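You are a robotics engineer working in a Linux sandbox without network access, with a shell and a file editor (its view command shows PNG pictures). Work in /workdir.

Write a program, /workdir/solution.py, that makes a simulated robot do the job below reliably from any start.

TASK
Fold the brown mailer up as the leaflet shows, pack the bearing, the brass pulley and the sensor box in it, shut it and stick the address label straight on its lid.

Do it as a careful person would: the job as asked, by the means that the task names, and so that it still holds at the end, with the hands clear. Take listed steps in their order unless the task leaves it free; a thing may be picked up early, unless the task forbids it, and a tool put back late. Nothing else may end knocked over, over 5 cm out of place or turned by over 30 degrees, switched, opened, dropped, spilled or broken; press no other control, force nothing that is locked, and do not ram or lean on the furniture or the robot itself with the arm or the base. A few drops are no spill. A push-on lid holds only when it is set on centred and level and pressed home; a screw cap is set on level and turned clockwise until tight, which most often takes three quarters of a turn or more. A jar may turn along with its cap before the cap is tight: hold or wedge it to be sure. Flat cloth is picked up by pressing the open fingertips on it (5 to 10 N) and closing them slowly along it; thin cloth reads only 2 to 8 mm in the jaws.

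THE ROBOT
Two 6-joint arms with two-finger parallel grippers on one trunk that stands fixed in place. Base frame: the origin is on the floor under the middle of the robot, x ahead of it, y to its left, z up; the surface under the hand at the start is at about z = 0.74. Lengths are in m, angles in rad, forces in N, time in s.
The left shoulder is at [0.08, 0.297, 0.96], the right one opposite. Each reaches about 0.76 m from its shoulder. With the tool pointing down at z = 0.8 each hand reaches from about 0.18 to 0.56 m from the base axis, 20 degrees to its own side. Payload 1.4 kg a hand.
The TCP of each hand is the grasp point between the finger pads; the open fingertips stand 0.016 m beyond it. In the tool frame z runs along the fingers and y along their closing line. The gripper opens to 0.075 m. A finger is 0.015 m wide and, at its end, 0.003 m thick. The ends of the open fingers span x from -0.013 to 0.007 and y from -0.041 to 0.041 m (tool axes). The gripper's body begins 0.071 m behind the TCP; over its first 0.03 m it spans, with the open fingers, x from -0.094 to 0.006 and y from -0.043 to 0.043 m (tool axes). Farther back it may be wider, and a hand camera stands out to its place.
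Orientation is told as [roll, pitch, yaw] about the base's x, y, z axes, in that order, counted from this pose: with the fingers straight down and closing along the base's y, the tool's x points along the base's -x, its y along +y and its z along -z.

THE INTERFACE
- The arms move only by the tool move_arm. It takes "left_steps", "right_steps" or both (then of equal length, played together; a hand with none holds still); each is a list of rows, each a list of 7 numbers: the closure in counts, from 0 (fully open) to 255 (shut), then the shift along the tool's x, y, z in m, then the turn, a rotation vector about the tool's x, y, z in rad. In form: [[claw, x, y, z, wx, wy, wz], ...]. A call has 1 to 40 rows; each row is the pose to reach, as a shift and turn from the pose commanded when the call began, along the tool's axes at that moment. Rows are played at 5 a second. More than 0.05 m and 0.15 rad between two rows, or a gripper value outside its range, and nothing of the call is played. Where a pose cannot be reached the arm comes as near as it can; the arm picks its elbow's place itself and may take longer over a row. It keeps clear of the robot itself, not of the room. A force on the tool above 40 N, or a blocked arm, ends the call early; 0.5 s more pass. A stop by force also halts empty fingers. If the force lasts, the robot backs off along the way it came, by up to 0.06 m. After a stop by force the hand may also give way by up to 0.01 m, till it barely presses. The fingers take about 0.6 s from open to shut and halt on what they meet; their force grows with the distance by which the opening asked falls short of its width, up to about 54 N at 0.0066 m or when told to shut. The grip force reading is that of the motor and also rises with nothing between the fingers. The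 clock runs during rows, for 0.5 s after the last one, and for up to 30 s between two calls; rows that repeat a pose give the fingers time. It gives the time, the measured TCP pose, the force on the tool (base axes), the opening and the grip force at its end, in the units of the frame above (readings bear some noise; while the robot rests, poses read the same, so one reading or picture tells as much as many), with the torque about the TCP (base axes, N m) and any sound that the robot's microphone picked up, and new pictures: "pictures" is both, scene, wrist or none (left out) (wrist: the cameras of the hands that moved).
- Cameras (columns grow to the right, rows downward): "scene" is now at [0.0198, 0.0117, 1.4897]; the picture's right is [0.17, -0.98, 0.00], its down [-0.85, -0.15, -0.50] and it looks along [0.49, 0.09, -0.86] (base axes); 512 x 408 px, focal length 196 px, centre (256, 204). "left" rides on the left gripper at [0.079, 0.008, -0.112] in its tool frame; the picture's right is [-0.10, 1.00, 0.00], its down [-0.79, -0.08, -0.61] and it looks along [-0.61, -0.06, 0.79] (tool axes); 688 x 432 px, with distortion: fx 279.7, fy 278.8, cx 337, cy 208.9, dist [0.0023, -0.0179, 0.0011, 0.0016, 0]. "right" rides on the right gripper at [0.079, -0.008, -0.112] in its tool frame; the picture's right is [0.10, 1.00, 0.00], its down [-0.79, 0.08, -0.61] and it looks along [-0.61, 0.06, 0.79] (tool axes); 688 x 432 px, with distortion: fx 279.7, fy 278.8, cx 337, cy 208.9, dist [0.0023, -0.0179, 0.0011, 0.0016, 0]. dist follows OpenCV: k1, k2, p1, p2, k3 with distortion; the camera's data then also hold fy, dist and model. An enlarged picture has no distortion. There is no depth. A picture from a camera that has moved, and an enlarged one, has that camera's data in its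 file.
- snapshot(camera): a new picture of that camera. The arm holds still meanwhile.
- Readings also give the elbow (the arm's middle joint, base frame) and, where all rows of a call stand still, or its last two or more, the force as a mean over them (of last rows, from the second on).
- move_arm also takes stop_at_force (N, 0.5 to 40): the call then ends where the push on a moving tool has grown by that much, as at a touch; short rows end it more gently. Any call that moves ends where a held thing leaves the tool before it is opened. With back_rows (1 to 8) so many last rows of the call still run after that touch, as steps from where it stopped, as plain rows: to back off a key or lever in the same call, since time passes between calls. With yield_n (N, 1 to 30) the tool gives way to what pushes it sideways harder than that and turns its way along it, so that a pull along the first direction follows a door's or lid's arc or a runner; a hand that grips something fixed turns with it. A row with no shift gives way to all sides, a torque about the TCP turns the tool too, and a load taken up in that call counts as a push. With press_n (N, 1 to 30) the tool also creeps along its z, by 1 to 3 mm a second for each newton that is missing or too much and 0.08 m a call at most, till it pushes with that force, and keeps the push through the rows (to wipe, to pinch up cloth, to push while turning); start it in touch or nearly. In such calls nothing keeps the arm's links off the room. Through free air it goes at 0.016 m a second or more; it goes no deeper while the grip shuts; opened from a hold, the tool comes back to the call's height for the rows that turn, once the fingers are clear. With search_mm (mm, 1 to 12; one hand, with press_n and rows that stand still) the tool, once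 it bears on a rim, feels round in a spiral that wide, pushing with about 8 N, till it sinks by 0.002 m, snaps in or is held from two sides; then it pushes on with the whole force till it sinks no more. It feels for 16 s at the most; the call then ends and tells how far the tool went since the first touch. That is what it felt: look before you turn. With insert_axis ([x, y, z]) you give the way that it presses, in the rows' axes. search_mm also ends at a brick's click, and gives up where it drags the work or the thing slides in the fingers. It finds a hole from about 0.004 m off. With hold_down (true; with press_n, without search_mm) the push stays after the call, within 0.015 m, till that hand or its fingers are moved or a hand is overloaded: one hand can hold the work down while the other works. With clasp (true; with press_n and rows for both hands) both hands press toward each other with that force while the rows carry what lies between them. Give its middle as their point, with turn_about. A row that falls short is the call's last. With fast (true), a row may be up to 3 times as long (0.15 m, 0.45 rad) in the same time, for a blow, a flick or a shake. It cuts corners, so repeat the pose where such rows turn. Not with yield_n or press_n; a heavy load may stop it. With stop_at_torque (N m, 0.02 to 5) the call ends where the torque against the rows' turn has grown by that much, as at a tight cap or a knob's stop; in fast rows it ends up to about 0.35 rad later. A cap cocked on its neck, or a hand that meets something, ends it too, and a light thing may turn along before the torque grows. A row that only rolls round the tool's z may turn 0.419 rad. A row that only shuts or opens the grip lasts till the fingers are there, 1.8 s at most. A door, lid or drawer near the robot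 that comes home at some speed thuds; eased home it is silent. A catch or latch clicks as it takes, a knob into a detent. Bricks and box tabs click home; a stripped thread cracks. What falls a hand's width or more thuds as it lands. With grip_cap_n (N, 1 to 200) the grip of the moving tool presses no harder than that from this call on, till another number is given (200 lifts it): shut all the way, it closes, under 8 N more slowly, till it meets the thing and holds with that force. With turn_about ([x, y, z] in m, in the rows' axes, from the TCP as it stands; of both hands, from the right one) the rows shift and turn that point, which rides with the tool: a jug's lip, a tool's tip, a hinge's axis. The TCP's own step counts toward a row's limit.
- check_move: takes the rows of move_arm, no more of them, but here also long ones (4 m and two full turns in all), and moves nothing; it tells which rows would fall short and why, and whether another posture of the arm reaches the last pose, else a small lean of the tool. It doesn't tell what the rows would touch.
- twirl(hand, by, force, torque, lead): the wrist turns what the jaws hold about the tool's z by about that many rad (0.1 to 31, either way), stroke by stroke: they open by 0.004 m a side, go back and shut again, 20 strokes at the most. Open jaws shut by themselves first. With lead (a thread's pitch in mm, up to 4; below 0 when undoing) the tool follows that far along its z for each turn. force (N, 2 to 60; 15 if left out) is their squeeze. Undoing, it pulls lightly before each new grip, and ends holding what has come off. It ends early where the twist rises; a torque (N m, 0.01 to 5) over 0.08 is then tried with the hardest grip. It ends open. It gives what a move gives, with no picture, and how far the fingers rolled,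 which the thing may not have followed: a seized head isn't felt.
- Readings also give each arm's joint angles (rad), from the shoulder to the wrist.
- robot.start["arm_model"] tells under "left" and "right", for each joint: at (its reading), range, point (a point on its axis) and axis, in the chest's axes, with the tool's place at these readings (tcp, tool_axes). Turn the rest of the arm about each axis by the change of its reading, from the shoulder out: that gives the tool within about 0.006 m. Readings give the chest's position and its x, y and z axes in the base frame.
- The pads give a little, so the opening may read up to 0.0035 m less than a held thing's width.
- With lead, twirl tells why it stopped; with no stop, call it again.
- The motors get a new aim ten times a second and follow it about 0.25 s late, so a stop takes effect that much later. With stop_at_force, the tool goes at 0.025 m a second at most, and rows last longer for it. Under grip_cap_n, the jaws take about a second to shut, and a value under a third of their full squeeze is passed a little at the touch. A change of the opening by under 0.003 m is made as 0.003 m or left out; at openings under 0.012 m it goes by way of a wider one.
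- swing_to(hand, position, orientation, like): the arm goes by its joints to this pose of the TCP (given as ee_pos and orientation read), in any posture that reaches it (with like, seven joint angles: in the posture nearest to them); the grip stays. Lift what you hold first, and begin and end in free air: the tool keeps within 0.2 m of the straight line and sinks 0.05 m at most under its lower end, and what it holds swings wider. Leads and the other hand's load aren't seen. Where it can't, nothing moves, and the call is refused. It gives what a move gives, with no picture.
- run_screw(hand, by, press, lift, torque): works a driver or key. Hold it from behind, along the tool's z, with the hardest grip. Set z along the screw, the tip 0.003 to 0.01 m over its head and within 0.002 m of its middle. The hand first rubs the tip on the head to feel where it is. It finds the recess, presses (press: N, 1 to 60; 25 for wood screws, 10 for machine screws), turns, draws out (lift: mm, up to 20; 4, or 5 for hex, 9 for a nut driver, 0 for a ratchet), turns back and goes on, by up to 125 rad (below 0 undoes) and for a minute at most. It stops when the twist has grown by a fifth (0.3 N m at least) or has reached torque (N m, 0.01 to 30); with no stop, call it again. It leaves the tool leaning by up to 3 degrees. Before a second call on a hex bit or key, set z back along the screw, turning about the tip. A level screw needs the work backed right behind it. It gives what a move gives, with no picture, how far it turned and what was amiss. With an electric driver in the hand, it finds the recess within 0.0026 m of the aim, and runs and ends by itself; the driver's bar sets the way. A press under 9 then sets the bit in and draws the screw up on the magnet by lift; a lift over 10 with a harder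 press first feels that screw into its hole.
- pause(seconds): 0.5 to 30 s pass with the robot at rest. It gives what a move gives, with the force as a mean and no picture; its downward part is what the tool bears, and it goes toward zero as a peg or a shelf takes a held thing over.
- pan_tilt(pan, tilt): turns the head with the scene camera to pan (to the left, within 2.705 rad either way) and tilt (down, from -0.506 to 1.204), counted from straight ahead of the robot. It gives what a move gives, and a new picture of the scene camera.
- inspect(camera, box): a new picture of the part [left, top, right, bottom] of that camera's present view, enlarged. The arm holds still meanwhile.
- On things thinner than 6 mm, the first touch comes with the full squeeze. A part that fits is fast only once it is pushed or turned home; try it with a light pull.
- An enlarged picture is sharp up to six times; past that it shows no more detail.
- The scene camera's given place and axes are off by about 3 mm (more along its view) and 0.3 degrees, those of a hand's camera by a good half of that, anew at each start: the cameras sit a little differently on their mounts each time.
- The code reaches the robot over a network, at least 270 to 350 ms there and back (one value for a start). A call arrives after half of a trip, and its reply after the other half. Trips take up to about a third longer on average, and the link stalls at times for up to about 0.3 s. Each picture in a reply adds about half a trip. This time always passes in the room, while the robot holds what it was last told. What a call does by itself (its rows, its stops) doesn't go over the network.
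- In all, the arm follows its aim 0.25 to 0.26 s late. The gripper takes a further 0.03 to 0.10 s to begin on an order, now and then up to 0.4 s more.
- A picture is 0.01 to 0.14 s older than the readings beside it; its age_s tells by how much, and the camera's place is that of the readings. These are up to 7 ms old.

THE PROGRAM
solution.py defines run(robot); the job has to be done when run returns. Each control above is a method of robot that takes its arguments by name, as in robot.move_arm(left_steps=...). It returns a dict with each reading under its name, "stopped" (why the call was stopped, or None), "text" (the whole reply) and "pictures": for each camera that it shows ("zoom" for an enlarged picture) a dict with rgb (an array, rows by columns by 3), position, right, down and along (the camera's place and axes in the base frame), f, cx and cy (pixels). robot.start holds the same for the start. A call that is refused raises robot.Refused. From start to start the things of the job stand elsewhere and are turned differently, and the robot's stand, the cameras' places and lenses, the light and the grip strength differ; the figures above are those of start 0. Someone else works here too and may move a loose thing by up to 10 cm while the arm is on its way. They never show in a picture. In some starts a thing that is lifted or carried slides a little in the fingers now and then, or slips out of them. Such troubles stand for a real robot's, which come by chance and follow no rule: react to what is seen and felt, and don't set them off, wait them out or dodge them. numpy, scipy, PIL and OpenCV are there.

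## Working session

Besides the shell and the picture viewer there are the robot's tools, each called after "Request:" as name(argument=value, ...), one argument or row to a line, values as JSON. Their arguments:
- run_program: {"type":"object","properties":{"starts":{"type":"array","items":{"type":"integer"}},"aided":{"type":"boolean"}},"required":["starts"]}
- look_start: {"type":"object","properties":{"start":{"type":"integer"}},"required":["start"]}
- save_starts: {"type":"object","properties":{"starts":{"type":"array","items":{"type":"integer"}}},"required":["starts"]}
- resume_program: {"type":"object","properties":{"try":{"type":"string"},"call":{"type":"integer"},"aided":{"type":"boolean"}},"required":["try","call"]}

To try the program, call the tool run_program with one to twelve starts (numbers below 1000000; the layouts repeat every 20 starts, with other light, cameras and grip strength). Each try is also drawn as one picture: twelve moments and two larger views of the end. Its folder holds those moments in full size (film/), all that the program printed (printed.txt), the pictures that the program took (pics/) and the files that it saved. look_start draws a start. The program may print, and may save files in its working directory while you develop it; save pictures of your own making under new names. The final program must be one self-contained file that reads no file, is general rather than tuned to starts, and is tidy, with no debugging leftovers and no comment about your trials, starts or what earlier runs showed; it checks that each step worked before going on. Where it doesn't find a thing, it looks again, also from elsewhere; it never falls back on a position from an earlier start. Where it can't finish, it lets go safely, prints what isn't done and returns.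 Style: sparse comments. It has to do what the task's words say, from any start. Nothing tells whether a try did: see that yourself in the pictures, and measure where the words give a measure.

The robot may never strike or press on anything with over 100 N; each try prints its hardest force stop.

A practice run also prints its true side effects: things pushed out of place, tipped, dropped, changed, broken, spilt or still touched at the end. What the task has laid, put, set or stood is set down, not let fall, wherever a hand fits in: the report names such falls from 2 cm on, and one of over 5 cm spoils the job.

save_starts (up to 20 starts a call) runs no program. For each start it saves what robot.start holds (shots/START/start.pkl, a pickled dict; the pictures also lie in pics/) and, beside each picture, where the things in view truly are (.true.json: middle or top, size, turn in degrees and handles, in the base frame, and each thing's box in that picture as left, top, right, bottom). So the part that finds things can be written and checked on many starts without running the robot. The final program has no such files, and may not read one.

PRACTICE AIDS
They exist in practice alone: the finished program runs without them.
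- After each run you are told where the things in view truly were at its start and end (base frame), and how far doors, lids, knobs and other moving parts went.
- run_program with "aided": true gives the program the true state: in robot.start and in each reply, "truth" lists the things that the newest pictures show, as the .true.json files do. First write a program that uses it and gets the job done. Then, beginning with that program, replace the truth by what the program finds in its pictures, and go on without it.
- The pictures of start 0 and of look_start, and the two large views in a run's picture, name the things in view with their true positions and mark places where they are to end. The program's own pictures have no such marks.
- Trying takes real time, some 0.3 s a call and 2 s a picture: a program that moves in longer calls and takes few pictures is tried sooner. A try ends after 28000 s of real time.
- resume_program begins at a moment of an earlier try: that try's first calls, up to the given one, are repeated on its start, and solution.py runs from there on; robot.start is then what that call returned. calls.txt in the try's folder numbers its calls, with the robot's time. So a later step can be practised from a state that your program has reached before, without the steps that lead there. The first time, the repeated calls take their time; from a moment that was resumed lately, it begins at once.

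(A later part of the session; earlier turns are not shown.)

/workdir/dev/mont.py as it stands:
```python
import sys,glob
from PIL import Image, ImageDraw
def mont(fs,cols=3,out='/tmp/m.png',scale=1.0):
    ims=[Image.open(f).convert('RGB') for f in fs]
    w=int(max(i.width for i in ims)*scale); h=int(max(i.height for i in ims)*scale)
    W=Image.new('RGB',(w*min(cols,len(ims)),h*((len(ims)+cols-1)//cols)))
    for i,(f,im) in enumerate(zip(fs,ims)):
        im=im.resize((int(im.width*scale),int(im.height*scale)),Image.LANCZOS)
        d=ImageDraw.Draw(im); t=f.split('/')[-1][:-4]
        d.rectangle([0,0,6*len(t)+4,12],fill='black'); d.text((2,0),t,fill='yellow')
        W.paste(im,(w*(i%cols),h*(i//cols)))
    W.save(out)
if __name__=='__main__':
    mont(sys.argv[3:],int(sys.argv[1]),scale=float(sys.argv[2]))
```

Request:
run_program(
  starts=[202,203,205,207,208,214,216,219,181,189,184,171],
  aided=true,
)

```text
start 202: the program ran to its end; ended at 933 s after 362 calls; force stops 0; side effects: none; picture: runs/100_start202/film.png
truly, at the start (base frame, m): brown mailer middle [0.414, 0.084, 0.741], turned 118.0 degrees; bearing middle [0.618, 0.146, 0.749], turned 36.0 degrees; brown mailer inside top [0.41, 0.082, 0.743], turned 118.0 degrees; brass pulley middle [0.481, 0.24, 0.753], turned -58.0 degrees; sensor box middle [0.449, 0.342, 0.753], turned 84.0 degrees; address label middle [0.565, -0.356, 0.815], turned -106.0 degrees; brown mailer right outer wall middle [0.359, 0.186, 0.741], turned to -0.0 degrees (shut 90.0, open 0.0); brown mailer right wall top middle [0.345, 0.212, 0.741], turned to -0.0 degrees (shut 90.0, open 0.0); brown mailer right inner wall middle [0.331, 0.237, 0.741], turned to 0.0 degrees (shut 90.0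, open 0.0); brown mailer right back ear middle [0.295, 0.142, 0.741], turned to 0.0 degrees (shut 90.0, open 0.0); brown mailer right front ear middle [0.43, 0.215, 0.741], turned to -0.0 degrees (shut 90.0, open 0.0); brown mailer back wall middle [0.345, 0.047, 0.741], turned to -0.0 degrees (shut 90.0, open 0.0); brown mailer right lid wing middle [0.232, 0.095, 0.741], turned to 0.0 degrees (shut 90.0, open 0.0); brown mailer front wall middle [0.482, 0.121, 0.741], turned to 0.0 degrees (shut 90.0, open 0.0); brown mailer left lid wing middle [0.323, -0.074, 0.741], turned to 0.0 degrees (shut 90.0, open 0.0); brown mailer tuck flap middle [0.214, -0.024, 0.741], turned to -0.0 degrees (shut 90.0, open 0.0)
truly, at the end (base frame, m): brown mailer middle [0.445, 0.016, 0.741], turned -91.0 degrees; sensor box middle [0.445, 0.045, 0.756], turned -1.0 degrees; address label middle [0.445, -0.007, 0.794], turned -92.0 degrees; label feeder middle [0.608, -0.368, 0.777], turned -106.0 degrees
truly, parts that move: brown mailer right outer wall turns from 90 (shut) to 0 (open) degrees: -0 at the start, -0.1 to 90.8 on the way, 89.5 at the end; brown mailer right wall top turns from 90 (shut) to 0 (open) degrees: -0 at the start, -0 to 121.8 on the way, 84.5 at the end; brown mailer right inner wall turns from 90 (shut) to 0 (open) degrees: 0 at the start, -0.6 to 109.2 on the way, 94.7 at the end; brown mailer right back ear turns from 90 (shut) to 0 (open) degrees: 0 at the start, -20.4 to 156.4 on the way, 89.4 at the end; brown mailer right front ear turns from 90 (shut) to 0 (open) degrees: -0 at the start, -2.8 to 171.1 on the way, 89.4 at the end; brown mailer back wall turns from 90 (shut) to 0 (open) degrees: -0 at the start, -0 to 146.7 on the way, 91.2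 at the end; brown mailer right lid wing turns from 90 (shut) to 0 (open) degrees: 0 at the start, -29.6 to 156.9 on the way, 88.8 at the end; brown mailer front wall turns from 90 (shut) to 0 (open) degrees: 0 at the start, 0 to 136.8 on the way, 89.3 at the end

start 203: the program ran to its end; ended at 833 s after 324 calls; force stops 1, the hardest at 40 N; side effects: none; picture: runs/100_start203/film.png
truly, at the start (base frame, m): brown mailer middle [0.346, 0.071, 0.741], turned -114.0 degrees; bearing middle [0.548, 0.307, 0.749], turned -101.0 degrees; brown mailer inside top [0.35, 0.07, 0.743], turned -114.0 degrees; brass pulley middle [0.403, 0.308, 0.753], turned -56.0 degrees; sensor box middle [0.528, 0.426, 0.753], turned 89.0 degrees; address label middle [0.527, -0.27, 0.815], turned -124.0 degrees; brown mailer right outer wall middle [0.299, -0.034, 0.741], turned to -0.0 degrees (shut 90.0, open 0.0); brown mailer right wall top middle [0.287, -0.061, 0.741], turned to -0.0 degrees (shut 90.0, open 0.0); brown mailer right inner wall middle [0.275, -0.087, 0.741], turned to -0.0 degrees (shut 90.0, open 0.0); brown mailer right front ear middle [0.232, 0.005, 0.741], turned to -0.0 degrees (shut 90.0, open 0.0); brown mailer right back ear middle [0.372, -0.058, 0.741], turned to 0.0 degrees (shut 90.0, open 0.0); brown mailer front wall middle [0.275, 0.103, 0.741], turned to 0.0 degrees (shut 90.0, open 0.0); brown mailer back wall middle [0.418, 0.039, 0.741], turned to -0.0 degrees (shut 90.0, open 0.0); brown mailer right lid wing middle [0.449, -0.08, 0.741], turned to 0.0 degrees (shut 90.0, open 0.0); brown mailer lid middle [0.487, 0.008, 0.741], turned to -0.0 degrees (shut 90.0, open 0.0); brown mailer left front ear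 middle [0.32, 0.2, 0.741], turned to -0.0 degrees (shut 90.0, open 0.0)
truly, at the end (base frame, m): brown mailer middle [0.447, 0.017, 0.741], turned -93.0 degrees; sensor box middle [0.446, 0.044, 0.756], turned -4.0 degrees; address label middle [0.445, -0.005, 0.794], turned -93.0 degrees; label feeder middle [0.563, -0.295, 0.777], turned -124.0 degrees
truly, parts that move: brown mailer right outer wall turns from 90 (shut) to 0 (open) degrees: -0 at the start, -0 to 90.5 on the way, 89.5 at the end; brown mailer right wall top turns from 90 (shut) to 0 (open) degrees: -0 at the start, -0 to 125.3 on the way, 86.3 at the end; brown mailer right inner wall turns from 90 (shut) to 0 (open) degrees: -0 at the start, -1.2 to 102.1 on the way, 93 at the end; brown mailer right front ear turns from 90 (shut) to 0 (open) degrees: -0 at the start, -6.6 to 171.1 on the way, 89.4 at the end; brown mailer right back ear turns from 90 (shut) to 0 (open) degrees: 0 at the start, -20.9 to 158.8 on the way, 89.4 at the end; brown mailer front wall turns from 90 (shut) to 0 (open) degrees: 0 at the start, 0 to 136.9 on the way, 89.3 at the end; brown mailer back wall turns from 90 (shut) to 0 (open) degrees: -0 at the start, -0.1 to 146.8 on the way, 91.2 at the end; brown mailer right lid wing turns from 90 (shut) to 0 (open) degrees: 0 at the start, -28 to 156.3 on the way, 88.8 at the end

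start 205: the program ran to its end; ended at 949 s after 357 calls; force stops 0; side effects: none; picture: runs/100_start205/film.png
truly, at the start (base frame, m): brown mailer middle [0.458, -0.097, 0.741], turned -55.0 degrees; bearing middle [0.674, 0.143, 0.749], turned -14.0 degrees; brown mailer inside top [0.461, -0.095, 0.743], turned -55.0 degrees; brass pulley middle [0.557, 0.192, 0.753], turned 25.0 degrees; sensor box middle [0.469, 0.202, 0.753], turned -81.0 degrees; address label middle [0.599, -0.495, 0.815], turned -60.0 degrees; brown mailer front wall middle [0.394, -0.141, 0.741], turned to 0.0 degrees (shut 90.0, open 0.0); brown mailer right front ear middle [0.456, -0.229, 0.741], turned to -0.0 degrees (shut 90.0, open 0.0); brown mailer left front ear middle [0.334, -0.052, 0.741], turned to -0.0 degrees (shut 90.0, open 0.0); brown mailer right outer wall middle [0.523, -0.191, 0.741], turned to -0.0 degrees (shut 90.0, open 0.0); brown mailer left outer wall middle [0.392, -0.002, 0.741], turned to -0.0 degrees (shut 90.0, open 0.0); brown mailer right wall top middle [0.54, -0.216, 0.741], turned to -0.0 degrees (shut 90.0, open 0.0); brown mailer left wall top middle [0.375, 0.022, 0.741], turned to -0.0 degrees (shut 90.0, open 0.0); brown mailer right inner wall middle [0.557, -0.24, 0.741], turned to -0.0 degrees (shut 90.0, open 0.0); brown mailer back wall middle [0.522, -0.052, 0.741], turned to -0.0 degrees (shut 90.0, open 0.0); brown mailer left inner wall middle [0.359, 0.046, 0.741], turned to -0.0 degrees (shut 90.0, open 0.0)
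truly, at the end (base frame, m): brown mailer middle [0.444, 0.018, 0.741], turned -92.0 degrees; sensor box middle [0.446, 0.043, 0.756], turned -2.0 degrees; address label middle [0.443, -0.007, 0.794], turned -92.0 degrees; label feeder middle [0.637, -0.473, 0.777], turned -60.0 degrees
truly, parts that move: brown mailer front wall turns from 90 (shut) to 0 (open) degrees: 0 at the start, 0 to 136.9 on the way, 89.3 at the end; brown mailer right front ear turns from 90 (shut) to 0 (open) degrees: -0 at the start, -4.7 to 171.9 on the way, 89.4 at the end; brown mailer left front ear turns from 90 (shut) to 0 (open) degrees: -0 at the start, -1.3 to 168.6 on the way, 89.4 at the end; brown mailer right outer wall turns from 90 (shut) to 0 (open) degrees: -0 at the start, -0 to 90.5 on the way, 89.5 at the end; brown mailer left outer wall turns from 90 (shut) to 0 (open) degrees: -0 at the start, -0.1 to 90.6 on the way, 89.5 at the end; brown mailer right wall top turns from 90 (shut) to 0 (open) degrees: -0 at the start, -0 to 125.7 on the way, 86.6 at the end; brown mailer left wall top turns from 90 (shut) to 0 (open) degrees: -0 at the start, -0 to 99.8 on the way, 82.1 at the end; brown mailer right inner wall turns from 90 (shut) to 0 (open) degrees: -0 at the start, -1 to 106.1 on the way, 92.6 at the end

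start 207: the program ran to its end; ended at 923 s after 354 calls; force stops 1, the hardest at 40 N; side effects: none; picture: runs/100_start207/film.png
truly, at the start (base frame, m): brown mailer middle [0.345, -0.092, 0.741], turned 57.0 degrees; bearing middle [0.296, 0.19, 0.749], turned 116.0 degrees; brown mailer inside top [0.342, -0.09, 0.743], turned 57.0 degrees; brass pulley middle [0.367, 0.323, 0.753], turned -43.0 degrees; sensor box middle [0.546, 0.284, 0.753], turned 143.0 degrees; address label middle [0.501, -0.348, 0.815], turned -125.0 degrees; brown mailer back wall middle [0.279, -0.05, 0.741], turned to -0.0 degrees (shut 90.0, open 0.0); brown mailer left back ear middle [0.223, -0.141, 0.741], turned to 0.0 degrees (shut 90.0, open 0.0); brown mailer lid middle [0.215, -0.009, 0.741], turned to -0.0 degrees (shut 90.0, open 0.0); brown mailer left lid wing middle [0.162, -0.089, 0.741], turned to 0.0 degrees (shut 90.0, open 0.0); brown mailer left outer wall middle [0.283, -0.189, 0.741], turned to -0.0 degrees (shut 90.0, open 0.0); brown mailer left wall top middle [0.267, -0.214, 0.741], turned to -0.0 degrees (shut 90.0, open 0.0); brown mailer right back ear middle [0.338, 0.04, 0.741], turned to 0.0 degrees (shut 90.0, open 0.0); brown mailer tuck flap middle [0.154, 0.03, 0.741], turned to -0.0 degrees (shut 90.0, open 0.0); brown mailer left inner wall middle [0.251, -0.238, 0.741], turned to 0.0 degrees (shut 90.0, open 0.0); brown mailer right lid wing middle [0.266, 0.073, 0.741], turned to 0.0 degrees (shut 90.0, open 0.0)
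truly, at the end (base frame, m): brown mailer middle [0.446, 0.014, 0.741], turned -92.0 degrees; brass pulley middle [0.425, -0.02, 0.756], turned -45.0 degrees; sensor box middle [0.449, 0.041, 0.756], turned 178.0 degrees; address label middle [0.446, -0.004, 0.794], turned -93.0 degrees; label feeder middle [0.537, -0.373, 0.777], turned -125.0 degrees
truly, parts that move: brown mailer back wall turns from 90 (shut) to 0 (open) degrees: -0 at the start, -0.1 to 146.8 on the way, 91.2 at the end; brown mailer left back ear turns from 90 (shut) to 0 (open) degrees: 0 at the start, -20.8 to 172 on the way, 89.5 at the end; brown mailer lid turns from 90 (shut) to 0 (open) degrees: -0 at the start, -4.1 to 91.5 on the way, 91.5 at the end; brown mailer left lid wing turns from 90 (shut) to 0 (open) degrees: 0 at the start, -1.2 to 172 on the way, 103.3 at the end; brown mailer left outer wall turns from 90 (shut) to 0 (open) degrees: -0 at the start, -0.1 to 90.5 on the way, 89.5 at the end; brown mailer left wall top turns from 90 (shut) to 0 (open) degrees: -0 at the start, -0 to 99.4 on the way, 81.4 at the end; brown mailer right back ear turns from 90 (shut) to 0 (open) degrees: 0 at the start, -20.8 to 159.6 on the way, 89.4 at the end; brown mailer tuck flap turns from 90 (shut) to 0 (open) degrees: -0 at the start, -0 to 131.1 on the way, 88 at the end

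start 208: the program ran to its end; ended at 855 s after 328 calls; force stops 0; side effects: none; picture: runs/100_start208/film.png
truly, at the start (base frame, m): brown mailer middle [0.468, -0.035, 0.741], turned -59.0 degrees; bearing middle [0.593, 0.189, 0.749], turned -46.0 degrees; brown mailer inside top [0.471, -0.033, 0.743], turned -59.0 degrees; brass pulley middle [0.581, 0.311, 0.753], turned 48.0 degrees; sensor box middle [0.689, 0.276, 0.753], turned -101.0 degrees; address label middle [0.571, -0.355, 0.815], turned -59.0 degrees; brown mailer front wall middle [0.401, -0.074, 0.741], turned to 0.0 degrees (shut 90.0, open 0.0); brown mailer left front ear middle [0.347, 0.018, 0.741], turned to -0.0 degrees (shut 90.0, open 0.0); brown mailer right front ear middle [0.457, -0.166, 0.741], turned to -0.0 degrees (shut 90.0, open 0.0); brown mailer left outer wall middle [0.409, 0.064, 0.741], turned to -0.0 degrees (shut 90.0, open 0.0); brown mailer right outer wall middle [0.527, -0.133, 0.741], turned to -0.0 degrees (shut 90.0, open 0.0); brown mailer left wall top middle [0.394, 0.09, 0.741], turned to -0.0 degrees (shut 90.0, open 0.0); brown mailer right wall top middle [0.542, -0.159, 0.741], turned to -0.0 degrees (shut 90.0, open 0.0); brown mailer left inner wall middle [0.379, 0.115, 0.741], turned to -0.0 degrees (shut 90.0, open 0.0); brown mailer right inner wall middle [0.557, -0.184, 0.741], turned to -0.0 degrees (shut 90.0, open 0.0); brown mailer back wall middle [0.535, 0.006, 0.741], turned to -0.0 degrees (shut 90.0, open 0.0)
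truly, at the end (base frame, m): brown mailer middle [0.451, 0.021, 0.741], turned -91.0 degrees; sensor box middle [0.454, 0.047, 0.756], turned -180.0 degrees; address label middle [0.443, 0.001, 0.794], turned -93.0 degrees; label feeder middle [0.609, -0.333, 0.777], turned -59.0 degrees
truly, parts that move: brown mailer front wall turns from 90 (shut) to 0 (open) degrees: 0 at the start, 0 to 136.9 on the way, 89.3 at the end; brown mailer left front ear turns from 90 (shut) to 0 (open) degrees: -0 at the start, -1.4 to 168.9 on the way, 89.4 at the end; brown mailer right front ear turns from 90 (shut) to 0 (open) degrees: -0 at the start, -4 to 172 on the way, 89.4 at the end; brown mailer left outer wall turns from 90 (shut) to 0 (open) degrees: -0 at the start, -0.1 to 90.6 on the way, 89.5 at the end; brown mailer right outer wall turns from 90 (shut) to 0 (open) degrees: -0 at the start, -0 to 90.9 on the way, 89.5 at the end; brown mailer left wall top turns from 90 (shut) to 0 (open) degrees: -0 at the start, -0 to 99.8 on the way, 81.4 at the end; brown mailer right wall top turns from 90 (shut) to 0 (open) degrees: -0 at the start, -0 to 123.6 on the way, 87.4 at the end; brown mailer left inner wall turns from 90 (shut) to 0 (open) degrees: -0 at the start, -0 to 102.6 on the way, 97.7 at the end

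start 214: the program ran to its end; ended at 915 s after 347 calls; force stops 0; side effects: none; picture: runs/100_start214/film.png
truly, at the start (base frame, m): brown mailer middle [0.405, 0.072, 0.741], turned -100.0 degrees; bearing middle [0.554, 0.196, 0.749], turned 71.0 degrees; brown mailer inside top [0.409, 0.071, 0.743], turned -100.0 degrees; brass pulley middle [0.652, 0.13, 0.753], turned -85.0 degrees; sensor box middle [0.675, 0.307, 0.753], turned -151.0 degrees; address label middle [0.631, -0.308, 0.815], turned -91.0 degrees; brown mailer right inner wall middle [0.374, -0.1, 0.741], turned to 0.0 degrees (shut 90.0, open 0.0); brown mailer right wall top middle [0.38, -0.071, 0.741], turned to -0.0 degrees (shut 90.0, open 0.0); brown mailer right front ear middle [0.311, -0.021, 0.741], turned to -0.0 degrees (shut 90.0, open 0.0); brown mailer right outer wall middle [0.385, -0.042, 0.741], turned to -0.0 degrees (shut 90.0, open 0.0); brown mailer right back ear middle [0.462, -0.048, 0.741], turned to 0.0 degrees (shut 90.0, open 0.0); brown mailer front wall middle [0.329, 0.085, 0.741], turned to 0.0 degrees (shut 90.0, open 0.0); brown mailer back wall middle [0.482, 0.058, 0.741], turned to -0.0 degrees (shut 90.0, open 0.0); brown mailer right lid wing middle [0.541, -0.05, 0.741], turned to 0.0 degrees (shut 90.0, open 0.0); brown mailer lid middle [0.557, 0.044, 0.741], turned to -0.0 degrees (shut 90.0, open 0.0); brown mailer left front ear middle [0.349, 0.191, 0.741], turned to -0.0 degrees (shut 90.0, open 0.0)
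truly, at the end (base frame, m): brown mailer middle [0.449, 0.017, 0.741], turned -91.0 degrees; sensor box middle [0.449, 0.043, 0.756], turned 179.0 degrees; address label middle [0.448, -0.004, 0.794], turned -92.0 degrees
truly, parts that move: brown mailer right inner wall turns from 90 (shut) to 0 (open) degrees: 0 at the start, 0 to 115.4 on the way, 86.2 at the end; brown mailer right wall top turns from 90 (shut) to 0 (open) degrees: -0 at the start, -0 to 128.8 on the way, 93.1 at the end; brown mailer right front ear turns from 90 (shut) to 0 (open) degrees: -0 at the start, -4.5 to 172 on the way, 89.4 at the end; brown mailer right outer wall turns from 90 (shut) to 0 (open) degrees: -0 at the start, -0 to 91.2 on the way, 89.5 at the end; brown mailer right back ear turns from 90 (shut) to 0 (open) degrees: 0 at the start, -15.6 to 161.1 on the way, 89.4 at the end; brown mailer front wall turns from 90 (shut) to 0 (open) degrees: 0 at the start, 0 to 139.6 on the way, 89.3 at the end; brown mailer back wall turns from 90 (shut) to 0 (open) degrees: -0 at the start, -0 to 144.6 on the way, 91.2 at the end; brown mailer right lid wing turns from 90 (shut) to 0 (open) degrees: 0 at the start, -26.5 to 156.3 on the way, 88.8 at the end

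start 216: the program ran to its end; ended at 910 s after 338 calls; force stops 0; side effects: none; picture: runs/100_start216/film.png
truly, at the start (base frame, m): brown mailer middle [0.447, 0.128, 0.741], turned 160.0 degrees; bearing middle [0.312, 0.413, 0.749], turned 55.0 degrees; brown mailer inside top [0.445, 0.124, 0.743], turned 160.0 degrees; brass pulley middle [0.397, 0.369, 0.753], turned -112.0 degrees; sensor box middle [0.495, 0.354, 0.753], turned -60.0 degrees; address label middle [0.407, -0.206, 0.815], turned -123.0 degrees; brown mailer right lid wing middle [0.303, 0.015, 0.741], turned to 0.0 degrees (shut 90.0, open 0.0); brown mailer right back ear middle [0.32, 0.093, 0.741], turned to 0.0 degrees (shut 90.0, open 0.0); brown mailer right front ear middle [0.373, 0.237, 0.741], turned to -0.0 degrees (shut 90.0, open 0.0); brown mailer lid middle [0.393, -0.017, 0.741], turned to -0.0 degrees (shut 90.0, open 0.0); brown mailer right inner wall middle [0.284, 0.188, 0.741], turned to -0.0 degrees (shut 90.0, open 0.0); brown mailer right wall top middle [0.311, 0.178, 0.741], turned to -0.0 degrees (shut 90.0, open 0.0); brown mailer tuck flap middle [0.368, -0.085, 0.741], turned to -0.0 degrees (shut 90.0, open 0.0); brown mailer right outer wall middle [0.339, 0.167, 0.741], turned to -0.0 degrees (shut 90.0, open 0.0); brown mailer back wall middle [0.42, 0.054, 0.741], turned to -0.0 degrees (shut 90.0, open 0.0); brown mailer front wall middle [0.474, 0.201, 0.741], turned to 0.0 degrees (shut 90.0, open 0.0)
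truly, at the end (base frame, m): brown mailer middle [0.441, 0.021, 0.741], turned -90.0 degrees; sensor box middle [0.438, 0.043, 0.756], turned 0.0 degrees; address label middle [0.447, 0.0, 0.794], turned -91.0 degrees; label feeder middle [0.444, -0.23, 0.777], turned -123.0 degrees
truly, parts that move: brown mailer right lid wing turns from 90 (shut) to 0 (open) degrees: 0 at the start, -27.9 to 158.8 on the way, 88.8 at the end; brown mailer right back ear turns from 90 (shut) to 0 (open) degrees: 0 at the start, -20.7 to 163.9 on the way, 89.4 at the end; brown mailer right front ear turns from 90 (shut) to 0 (open) degrees: -0 at the start, -4.4 to 171.8 on the way, 89.4 at the end; brown mailer lid turns from 90 (shut) to 0 (open) degrees: -0 at the start, -3.5 to 91.5 on the way, 91.5 at the end; brown mailer right inner wall turns from 90 (shut) to 0 (open) degrees: -0 at the start, -0.9 to 99.4 on the way, 94 at the end; brown mailer right wall top turns from 90 (shut) to 0 (open) degrees: -0 at the start, -0 to 126 on the way, 85.2 at the end; brown mailer tuck flap turns from 90 (shut) to 0 (open) degrees: -0 at the start, -0 to 115.9 on the way, 88 at the end; brown mailer right outer wall turns from 90 (shut) to 0 (open) degrees: -0 at the start, -0 to 90.6 on the way, 89.5 at the end

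start 219: the program ran to its end; ended at 880 s after 355 calls; force stops 0; side effects: none; picture: runs/100_start219/film.png
truly, at the start (base frame, m): brown mailer middle [0.434, -0.057, 0.741], turned -99.0 degrees; bearing middle [0.551, 0.275, 0.749], turned 12.0 degrees; brown mailer inside top [0.438, -0.057, 0.743], turned -99.0 degrees; brass pulley middle [0.432, 0.259, 0.753], turned -34.0 degrees; sensor box middle [0.557, 0.128, 0.753], turned 171.0 degrees; address label middle [0.53, -0.34, 0.815], turned -106.0 degrees; brown mailer right front ear middle [0.342, -0.151, 0.741], turned to -0.0 degrees (shut 90.0, open 0.0); brown mailer front wall middle [0.358, -0.044, 0.741], turned to 0.0 degrees (shut 90.0, open 0.0); brown mailer right outer wall middle [0.416, -0.17, 0.741], turned to -0.0 degrees (shut 90.0, open 0.0); brown mailer right wall top middle [0.411, -0.2, 0.741], turned to -0.0 degrees (shut 90.0, open 0.0); brown mailer right inner wall middle [0.407, -0.228, 0.741], turned to -0.0 degrees (shut 90.0, open 0.0); brown mailer right back ear middle [0.493, -0.175, 0.741], turned to 0.0 degrees (shut 90.0, open 0.0); brown mailer left front ear middle [0.376, 0.061, 0.741], turned to -0.0 degrees (shut 90.0, open 0.0); brown mailer back wall middle [0.512, -0.069, 0.741], turned to -0.0 degrees (shut 90.0, open 0.0); brown mailer left outer wall middle [0.453, 0.057, 0.741], turned to -0.0 degrees (shut 90.0, open 0.0); brown mailer left wall top middle [0.457, 0.086, 0.741], turned to -0.0 degrees (shut 90.0, open 0.0)
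truly, at the end (base frame, m): brown mailer middle [0.444, 0.019, 0.741], turned -90.0 degrees; sensor box middle [0.446, 0.048, 0.756], turned 180.0 degrees; address label middle [0.444, 0.003, 0.794], turned -90.0 degrees; label feeder middle [0.572, -0.352, 0.777], turned -106.0 degrees
truly, parts that move: brown mailer right front ear turns from 90 (shut) to 0 (open) degrees: -0 at the start, -4.5 to 168.2 on the way, 89.4 at the end; brown mailer front wall turns from 90 (shut) to 0 (open) degrees: 0 at the start, 0 to 139.6 on the way, 89.3 at the end; brown mailer right outer wall turns from 90 (shut) to 0 (open) degrees: -0 at the start, -0 to 90.5 on the way, 89.5 at the end; brown mailer right wall top turns from 90 (shut) to 0 (open) degrees: -0 at the start, -0 to 130.9 on the way, 93.5 at the end; brown mailer right inner wall turns from 90 (shut) to 0 (open) degrees: -0 at the start, -0 to 116.1 on the way, 85.7 at the end; brown mailer right back ear turns from 90 (shut) to 0 (open) degrees: 0 at the start, -17.7 to 163.2 on the way, 89.4 at the end; brown mailer left front ear turns from 90 (shut) to 0 (open) degrees: -0 at the start, -4.9 to 171.7 on the way, 89.4 at the end; brown mailer back wall turns from 90 (shut) to 0 (open) degrees: -0 at the start, -0 to 145.5 on the way, 91.2 at the end

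start 181: the program ran to its end; ended at 885 s after 338 calls; force stops 0; side effects: none; picture: runs/100_start181/film.png
truly, at the start (base frame, m): brown mailer middle [0.371, -0.027, 0.741], turned -99.0 degrees; bearing middle [0.399, 0.262, 0.749], turned -117.0 degrees; brown mailer inside top [0.375, -0.028, 0.743], turned -99.0 degrees; brass pulley middle [0.486, 0.278, 0.753], turned -111.0 degrees; sensor box middle [0.547, 0.114, 0.753], turned 149.0 degrees; address label middle [0.46, -0.329, 0.815], turned -91.0 degrees; brown mailer left inner wall middle [0.399, 0.144, 0.741], turned to -0.0 degrees (shut 90.0, open 0.0); brown mailer left wall top middle [0.394, 0.116, 0.741], turned to -0.0 degrees (shut 90.0, open 0.0); brown mailer left front ear middle [0.313, 0.091, 0.741], turned to -0.0 degrees (shut 90.0, open 0.0); brown mailer left outer wall middle [0.389, 0.086, 0.741], turned to -0.0 degrees (shut 90.0, open 0.0); brown mailer right front ear middle [0.278, -0.121, 0.741], turned to -0.0 degrees (shut 90.0, open 0.0); brown mailer front wall middle [0.294, -0.015, 0.741], turned to 0.0 degrees (shut 90.0, open 0.0); brown mailer left back ear middle [0.464, 0.066, 0.741], turned to 0.0 degrees (shut 90.0, open 0.0); brown mailer right outer wall middle [0.353, -0.141, 0.741], turned to -0.0 degrees (shut 90.0, open 0.0); brown mailer right wall top middle [0.348, -0.17, 0.741], turned to -0.0 degrees (shut 90.0, open 0.0); brown mailer right inner wall middle [0.343, -0.199, 0.741], turned to -0.0 degrees (shut 90.0, open 0.0)
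truly, at the end (base frame, m): brown mailer middle [0.446, 0.02, 0.741], turned -95.0 degrees; sensor box middle [0.451, 0.043, 0.756], turned 173.0 degrees; address label middle [0.437, 0.0, 0.794], turned -98.0 degrees; label feeder middle [0.504, -0.33, 0.777], turned -91.0 degrees
truly, parts that move: brown mailer left inner wall turns from 90 (shut) to 0 (open) degrees: -0 at the start, -0 to 94.2 on the way, 91.2 at the end; brown mailer left wall top turns from 90 (shut) to 0 (open) degrees: -0 at the start, -0 to 99.7 on the way, 88.1 at the end; brown mailer left front ear turns from 90 (shut) to 0 (open) degrees: -0 at the start, -1.4 to 167.9 on the way, 89.4 at the end; brown mailer left outer wall turns from 90 (shut) to 0 (open) degrees: -0 at the start, -0.4 to 90.6 on the way, 89.5 at the end; brown mailer right front ear turns from 90 (shut) to 0 (open) degrees: -0 at the start, -6.2 to 169.8 on the way, 89.4 at the end; brown mailer front wall turns from 90 (shut) to 0 (open) degrees: 0 at the start, 0 to 137 on the way, 89.3 at the end; brown mailer left back ear turns from 90 (shut) to 0 (open) degrees: 0 at the start, -24.2 to 172 on the way, 89.4 at the end; brown mailer right outer wall turns from 90 (shut) to 0 (open) degrees: -0 at the start, -0 to 90.5 on the way, 89.5 at the end

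start 189: the program ran to its end; ended at 911 s after 355 calls; force stops 0; side effects: none; picture: runs/100_start189/film.png
truly, at the start (base frame, m): brown mailer middle [0.269, -0.191, 0.741], turned -70.0 degrees; bearing middle [0.401, 0.04, 0.749], turned -127.0 degrees; brown mailer inside top [0.273, -0.19, 0.743], turned -70.0 degrees; brass pulley middle [0.376, 0.17, 0.753], turned -142.0 degrees; sensor box middle [0.233, 0.256, 0.753], turned -110.0 degrees; address label middle [0.443, -0.44, 0.815], turned -113.0 degrees; brown mailer right back ear middle [0.378, -0.265, 0.741], turned to 0.0 degrees (shut 90.0, open 0.0); brown mailer right outer wall middle [0.309, -0.299, 0.741], turned to -0.0 degrees (shut 90.0, open 0.0); brown mailer right wall top middle [0.319, -0.327, 0.741], turned to -0.0 degrees (shut 90.0, open 0.0); brown mailer back wall middle [0.343, -0.164, 0.741], turned to -0.0 degrees (shut 90.0, open 0.0); brown mailer right inner wall middle [0.329, -0.354, 0.741], turned to -0.0 degrees (shut 90.0, open 0.0); brown mailer right lid wing middle [0.448, -0.228, 0.741], turned to 0.0 degrees (shut 90.0, open 0.0); brown mailer right front ear middle [0.234, -0.318, 0.741], turned to -0.0 degrees (shut 90.0, open 0.0); brown mailer lid middle [0.414, -0.138, 0.741], turned to -0.0 degrees (shut 90.0, open 0.0); brown mailer front wall middle [0.196, -0.218, 0.741], turned to 0.0 degrees (shut 90.0, open 0.0); brown mailer left back ear middle [0.304, -0.064, 0.741], turned to 0.0 degrees (shut 90.0, open 0.0)
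truly, at the end (base frame, m): brown mailer middle [0.445, 0.015, 0.741], turned -90.0 degrees; sensor box middle [0.442, 0.041, 0.756], turned 178.0 degrees; address label middle [0.445, -0.001, 0.794], turned -90.0 degrees; label feeder middle [0.484, -0.457, 0.777], turned -113.0 degrees
truly, parts that move: brown mailer right back ear turns from 90 (shut) to 0 (open) degrees: 0 at the start, -22.7 to 162.5 on the way, 89.4 at the end; brown mailer right outer wall turns from 90 (shut) to 0 (open) degrees: -0 at the start, -0 to 90.5 on the way, 89.5 at the end; brown mailer right wall top turns from 90 (shut) to 0 (open) degrees: -0 at the start, -0 to 126.9 on the way, 88.9 at the end; brown mailer back wall turns from 90 (shut) to 0 (open) degrees: -0 at the start, -0 to 147.7 on the way, 91.2 at the end; brown mailer right inner wall turns from 90 (shut) to 0 (open) degrees: -0 at the start, -0 to 102 on the way, 90.3 at the end; brown mailer right lid wing turns from 90 (shut) to 0 (open) degrees: 0 at the start, -27.4 to 151.5 on the way, 88.8 at the end; brown mailer right front ear turns from 90 (shut) to 0 (open) degrees: -0 at the start, -5.1 to 168.2 on the way, 89.4 at the end; brown mailer lid turns from 90 (shut) to 0 (open) degrees: -0 at the start, -6.4 to 91.5 on the way, 91.5 at the end

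start 184: the program ran to its end; ended at 925 s after 369 calls; force stops 1, the hardest at 40 N; side effects: none; picture: runs/100_start184/film.png
truly, at the start (base frame, m): brown mailer middle [0.414, 0.144, 0.741], turned -146.0 degrees; bearing middle [0.24, 0.222, 0.749], turned 39.0 degrees; brown mailer inside top [0.416, 0.141, 0.743], turned -146.0 degrees; brass pulley middle [0.338, 0.364, 0.753], turned -146.0 degrees; sensor box middle [0.463, 0.383, 0.753], turned -165.0 degrees; address label middle [0.395, -0.251, 0.815], turned -87.0 degrees; brown mailer right inner wall middle [0.27, 0.046, 0.741], turned to -0.0 degrees (shut 90.0, open 0.0); brown mailer right wall top middle [0.294, 0.063, 0.741], turned to -0.0 degrees (shut 90.0, open 0.0); brown mailer front wall middle [0.37, 0.209, 0.741], turned to 0.0 degrees (shut 90.0, open 0.0); brown mailer right outer wall middle [0.319, 0.08, 0.741], turned to -0.0 degrees (shut 90.0, open 0.0); brown mailer right front ear middle [0.282, 0.147, 0.741], turned to -0.0 degrees (shut 90.0, open 0.0); brown mailer right back ear middle [0.368, 0.021, 0.741], turned to 0.0 degrees (shut 90.0, open 0.0); brown mailer left front ear middle [0.459, 0.268, 0.741], turned to -0.0 degrees (shut 90.0, open 0.0); brown mailer right lid wing middle [0.422, -0.038, 0.741], turned to 0.0 degrees (shut 90.0, open 0.0); brown mailer back wall middle [0.458, 0.08, 0.741], turned to -0.0 degrees (shut 90.0, open 0.0); brown mailer left outer wall middle [0.509, 0.209, 0.741], turned to -0.0 degrees (shut 90.0, open 0.0)
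truly, at the end (base frame, m): brown mailer middle [0.453, 0.016, 0.741], turned -90.0 degrees; sensor box middle [0.447, 0.04, 0.756], turned 180.0 degrees; address label middle [0.451, -0.001, 0.794], turned -88.0 degrees; label feeder middle [0.439, -0.249, 0.777], turned -87.0 degrees
truly, parts that move: brown mailer right inner wall turns from 90 (shut) to 0 (open) degrees: -0 at the start, -0.8 to 100.8 on the way, 88.5 at the end; brown mailer right wall top turns from 90 (shut) to 0 (open) degrees: -0 at the start, -0 to 127.9 on the way, 90.8 at the end; brown mailer front wall turns from 90 (shut) to 0 (open) degrees: 0 at the start, 0 to 137.8 on the way, 89.2 at the end; brown mailer right outer wall turns from 90 (shut) to 0 (open) degrees: -0 at the start, -0 to 90.5 on the way, 89.5 at the end; brown mailer right front ear turns from 90 (shut) to 0 (open) degrees: -0 at the start, -4.7 to 168 on the way, 89.4 at the end; brown mailer right back ear turns from 90 (shut) to 0 (open) degrees: 0 at the start, -21.6 to 162.9 on the way, 89.4 at the end; brown mailer left front ear turns from 90 (shut) to 0 (open) degrees: -0 at the start, -3.4 to 168.4 on the way, 89.4 at the end; brown mailer right lid wing turns from 90 (shut) to 0 (open) degrees: 0 at the start, -29.1 to 155.8 on the way, 88.8 at the end

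start 171: the program ran to its end; ended at 1003 s after 404 calls; force stops 1, the hardest at 40 N; side effects: none; picture: runs/100_start171/film.png
truly, at the start (base frame, m): brown mailer middle [0.337, -0.068, 0.741], turned -50.0 degrees; bearing middle [0.559, 0.181, 0.749], turned -95.0 degrees; brown mailer inside top [0.34, -0.066, 0.743], turned -50.0 degrees; brass pulley middle [0.466, 0.296, 0.753], turned 82.0 degrees; sensor box middle [0.289, 0.284, 0.753], turned -6.0 degrees; address label middle [0.537, -0.418, 0.815], turned -69.0 degrees; brown mailer left lid wing middle [0.396, 0.105, 0.741], turned to 0.0 degrees (shut 90.0, open 0.0); brown mailer left back ear middle [0.328, 0.063, 0.741], turned to 0.0 degrees (shut 90.0, open 0.0); brown mailer front wall middle [0.278, -0.118, 0.741], turned to 0.0 degrees (shut 90.0, open 0.0); brown mailer right front ear middle [0.347, -0.2, 0.741], turned to -0.0 degrees (shut 90.0, open 0.0); brown mailer tuck flap middle [0.512, 0.077, 0.741], turned to -0.0 degrees (shut 90.0, open 0.0); brown mailer lid middle [0.456, 0.03, 0.741], turned to -0.0 degrees (shut 90.0, open 0.0); brown mailer right outer wall middle [0.411, -0.157, 0.741], turned to -0.0 degrees (shut 90.0, open 0.0); brown mailer left inner wall middle [0.226, 0.066, 0.741], turned to -0.0 degrees (shut 90.0, open 0.0); brown mailer left wall top middle [0.245, 0.043, 0.741], turned to -0.0 degrees (shut 90.0, open 0.0); brown mailer right wall top middle [0.43, -0.18, 0.741], turned to -0.0 degrees (shut 90.0, open 0.0)
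truly, at the end (base frame, m): brown mailer middle [0.443, 0.015, 0.741], turned -92.0 degrees; sensor box middle [0.442, 0.041, 0.756], turned -2.0 degrees; address label middle [0.443, -0.006, 0.794], turned -92.0 degrees; label feeder middle [0.578, -0.402, 0.777], turned -69.0 degrees
truly, parts that move: brown mailer left lid wing turns from 90 (shut) to 0 (open) degrees: 0 at the start, -1 to 172 on the way, 103.3 at the end; brown mailer left back ear turns from 90 (shut) to 0 (open) degrees: 0 at the start, -21.1 to 172 on the way, 89.4 at the end; brown mailer front wall turns from 90 (shut) to 0 (open) degrees: 0 at the start, 0 to 136.9 on the way, 89.3 at the end; brown mailer right front ear turns from 90 (shut) to 0 (open) degrees: -0 at the start, -3 to 172 on the way, 89.4 at the end; brown mailer tuck flap turns from 90 (shut) to 0 (open) degrees: -0 at the start, -0.8 to 128.4 on the way, 88 at the end; brown mailer lid turns from 90 (shut) to 0 (open) degrees: -0 at the start, -3.6 to 91.5 on the way, 91.5 at the end; brown mailer right outer wall turns from 90 (shut) to 0 (open) degrees: -0 at the start, -0 to 90.5 on the way, 89.5 at the end; brown mailer left inner wall turns from 90 (shut) to 0 (open) degrees: -0 at the start, -0 to 100.2 on the way, 95.5 at the end
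```

```bash
cd /workdir; grep -l FAILED runs/100_*/log.txt; grep -l Traceback runs/100_*/log.txt; for d in runs/100_start*; do echo "# $(basename $d) $(grep -c '== ' $d/log.txt)"; echo -n "  "; grep -E 'landed|side ajar|side up' $d/log.txt | sed -E 's/.*(landed|ajar|up): ([lr])\(([^)]*)\) e\(([^)]*)\).*/\1-\2[\4]/' | tr '\n' ' '; echo; echo -n "  "; grep -E '\] flap [0-9-]|flap held' $d/log.txt | sed -E 's/.*flap (-?[0-9]+) r ([0-9]+) give (-?[0-9]+) force ([0-9.]+):.*/\1,\2,\3/; s/.*flap held: r\([^)]*\) e\(([^)]*)\) (g[0-9]+).*/H[\1 \2]/' | tr '\n' ' '; grep -E 'wing over|wing squeezed' $d/log.txt | sed -E 's/.*wing (o|s)[a-z]+: ([lr])\(([^)]*)\) e\(([^)]*)\) (g[0-9]+).*/\1\2[\4 \5]/' | sed 's/ g5[0-9]//' | tr '\n' ' '; echo; grep -B1 -A1 '40 N' $d/log.txt | cut -c1-130 | sed 's/^/    /'; grep -E 'stuck label' $d/log.txt | cut -c1-100; done
```

```text
# 100_start171 22
  landed-l[0 0 1] landed-l[0 0 0] landed-l[0 0 0] landed-l[0 0 0] landed-l[0 0 0] landed-r[1 0 1] ajar-r[-10 3 8] up-r[0 1 -2] landed-l[2 0 2] ajar-l[-11 0 5] up-l[-3 0 0] 
  36,37,3 45,36,5 67,34,5 80,31,6 90,28,7 98,27,7 H[2 1 4 g26] or[2 -3 -1] ol[0 -2 -2] sl[1 -5 -7 g6] 
    242 [640] lifted: l(230 -18 42) e(0 -1 -2) g0 F(0 0 0)
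    !! stopped in row 4 (left hand): the force on the tool passed its limit at 40 N (the readings 3 of 10 []
    247 bearing 1.05 (395 262) err(1 3) tilt 0 
402 stuck label 0.76 (447 -4) err(4 2 0) tilt 3 at [21.  2.] askew -0.8
# 100_start181 22
  landed-l[-1 0 2] landed-r[6 4 0] ajar-r[-6 5 3] up-r[-2 2 -3] landed-l[1 2 2] ajar-l[-11 -1 3] up-l[-4 2 0] 
  41,38,-1 60,38,1 77,36,2 89,33,3 97,33,3 H[-1 2 9 g26] or[1 -4 -1] ol[1 -1 -4] sl[0 -5 -9 g5] 
336 stuck label 0.73 (436 -5) err(-1 -5 0) tilt 3 at [21. -7.] askew -2.7
# 100_start184 22
  landed-l[3 1 5] landed-l[1 0 5] landed-r[1 0 1] ajar-r[-14 -2 9] up-r[-2 2 4] landed-l[1 0 2] ajar-l[-10 -2 3] up-l[-3 -1 -1] 
  31,36,-1 48,35,0 65,32,2 81,30,2 94,27,4 103,28,4 H[1 3 5 g26] or[-1 -4 2] ol[0 -1 0] sl[-1 -4 -6 g6] 
     64 [149] seated: l(145 -62 6) e(7 -4 0) g0 F(4 -3 4) r(142 64 1) e(4 6 0) g0 F(3 3 4)
    !! stopped in row 6 (right hand): the force on the tool passed its limit at 40 N (the reading 5 of 15 []
     70 look (356 59 -111) seen 0.08 err(-34 -40 29.0)  | 
367 stuck label 0.72 (445 1) err(-6 2 0) tilt 3 at [17. -1.] askew 1.7
# 100_start189 22
  landed-l[-2 0 0] landed-r[1 0 3] ajar-r[-12 0 7] up-r[-2 3 2] landed-l[0 -1 0] ajar-l[-10 2 8] up-l[-2 1 -2] 
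  32,36,6 37,36,6 59,35,6 76,33,7 87,31,7 98,29,8 H[2 -2 6 g26] or[3 -4 -6] ol[13 21 0] ol[-5 -6 -2] sl[-3 -3 -6 g8] 
353 stuck label 0.75 (444 1) err(-1 2 0) tilt 3 at [15.  1.] askew 0.2
# 100_start202 22
  landed-l[-1 2 0] landed-l[0 0 1] landed-r[-1 -6 0] ajar-r[-14 0 9] up-r[-1 2 -2] landed-l[1 1 1] ajar-l[-9 -1 2] up-l[-4 1 0] 
  41,37,2 58,36,4 77,34,4 90,31,6 100,30,6 H[1 1 9 g26] or[-2 -4 -2] ol[1 0 1] sl[2 -3 -5 g5] 
360 stuck label 0.77 (448 -6) err(3 1 0) tilt 3 at [23.  3.] askew -0.4
# 100_start203 22
  landed-l[0 0 1] landed-r[2 1 1] ajar-r[-13 3 8] up-r[-3 1 1] landed-l[0 0 2] ajar-l[-12 -2 6] up-l[-4 1 3] 
  41,38,-0 59,38,1 77,36,1 90,32,3 98,31,4 H[-1 3 9 g27] or[0 -5 1] ol[1 0 -2] sl[2 -5 -8 g5] 
     54 [147] edge: r(91 -68 9) e(-7 1 0) g71 F(2 1 -1) l(41 -25 5) e(5 -1 -1) g0 F(-1 1 24)
    !! stopped in row 11 (right hand): the force on the tool passed its limit at 40 N (the readin 10 of 15 []
     57 [156] ear pinched: r(95 -89 15) e(-1 -2 1) g2 F(0 1 -1) l(41 -27 5) e(5 -3 -1) g0 F(-1 0 26)
322 stuck label 0.79 (445 -8) err(0 -3 -1) tilt 3 at [23.  0.] askew -1.2
# 100_start205 22
  landed-l[-1 0 -1] landed-l[-1 1 -2] landed-r[1 -1 1] ajar-r[-9 0 8] up-r[-2 -1 -2] landed-l[0 0 2] ajar-l[-12 -1 5] up-l[-4 1 2] 
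  31,36,1 44,35,3 63,33,3 78,30,4 93,28,5 100,25,6 H[1 3 5 g26] or[-2 -6 0] ol[-2 -3 -4] sl[-1 -5 -10 g6] 
355 stuck label 0.69 (445 -9) err(2 -2 0) tilt 3 at [25.  1.] askew -0.5
# 100_start207 22
  landed-l[-1 -1 -1] landed-l[1 1 -1] landed-l[-1 -2 -3] landed-r[1 1 2] ajar-r[-10 -3 -1] up-r[-3 0 -1] landed-l[0 0 1] ajar-l[-10 3 9] up-l[-3 2 3] 
  30,36,2 48,34,4 63,32,5 80,29,5 89,27,6 100,26,6 H[-1 2 5 g25] or[-2 -6 2] ol[0 -2 -3] sl[0 -5 -8 g6] 
     83 [237] pushed: r(74 -30 43) e(2 13 8) g35 F(0 -4 -2) l(39 -27 3) e(3 1 -3) g0 F(2 0 23)
    !! stopped in row 2 (left hand): the force on the tool passed its limit at 40 N (the readings 1 of 6 []
     85 [241] gripped: r(71 -40 39) e(-1 16 7) g2 F(-2 -2 5) l(39 -22 2) e(2 6 -4) g0 F(-2 2 19)
352 stuck label 0.76 (445 -3) err(-1 1 0) tilt 3 at [17.  1.] askew -0.8
# 100_start208 22
  landed-l[2 2 0] landed-r[0 -2 1] ajar-r[-19 2 9] up-r[-4 0 -1] landed-l[2 0 2] ajar-l[-13 0 6] up-l[-5 2 3] 
  45,40,3 64,38,5 79,35,6 89,33,7 100,31,8 H[0 2 8 g26] or[-8 -3 -4] ol[-1 -2 -1] sl[0 -5 -7 g5] 
326 stuck label 0.74 (438 0) err(-5 -1 0) tilt 3 at [20. -6.] askew -1.6
# 100_start214 22
  landed-r[1 0 0] ajar-r[-9 1 6] up-r[-1 0 -2] landed-l[1 0 1] ajar-l[-11 1 6] up-l[-4 0 1] 
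  37,37,1 49,36,2 70,33,3 81,30,4 94,29,5 101,29,4 H[2 0 3 g26] or[0 -3 0] ol[0 -1 -1] sl[-1 -5 -5 g6] 
345 stuck label 0.78 (448 -3) err(0 1 0) tilt 3 at [21.  1.] askew -0.6
# 100_start216 22
  landed-l[0 1 0] landed-l[0 -1 -1] landed-r[1 -1 1] ajar-r[-16 3 11] up-r[-2 2 7] landed-l[1 1 3] ajar-l[-11 -6 5] up-l[-5 0 2] 
  33,36,1 42,35,3 66,33,3 83,31,4 97,29,5 H[0 1 9 g26] or[-3 -4 0] ol[-1 -4 -3] sl[0 -4 -8 g6] 
336 stuck label 0.65 (453 -2) err(6 -2 0) tilt 3 at [21.  8.] askew -0.6
# 100_start219 22
  landed-l[1 0 0] landed-r[1 3 3] ajar-r[-13 -1 6] up-r[-1 0 -1] landed-l[1 -1 0] ajar-l[-11 -2 0] up-l[-3 1 -2] 
  27,38,1 46,37,2 60,34,3 74,32,3 86,30,4 97,27,5 H[2 -1 4 g25] or[0 -6 0] ol[-1 -3 -3] sl[1 -3 -9 g6] 
353 stuck label 0.72 (446 3) err(2 0 0) tilt 3 at [16.  1.] askew 0.1
```

```bash
cd /workdir; ls runs/100_start202/film; python3 dev/mont.py 4 0.62 $(for d in runs/100_start*; do ls $d/film/11_*; done)
```

```text
00_0s.png
01_25s.png
02_76s.png
03_115s.png
04_174s.png
05_222s.png
06_324s.png
07_406s.png
08_563s.png
09_697s.png
10_913s.png
11_933s.png
```

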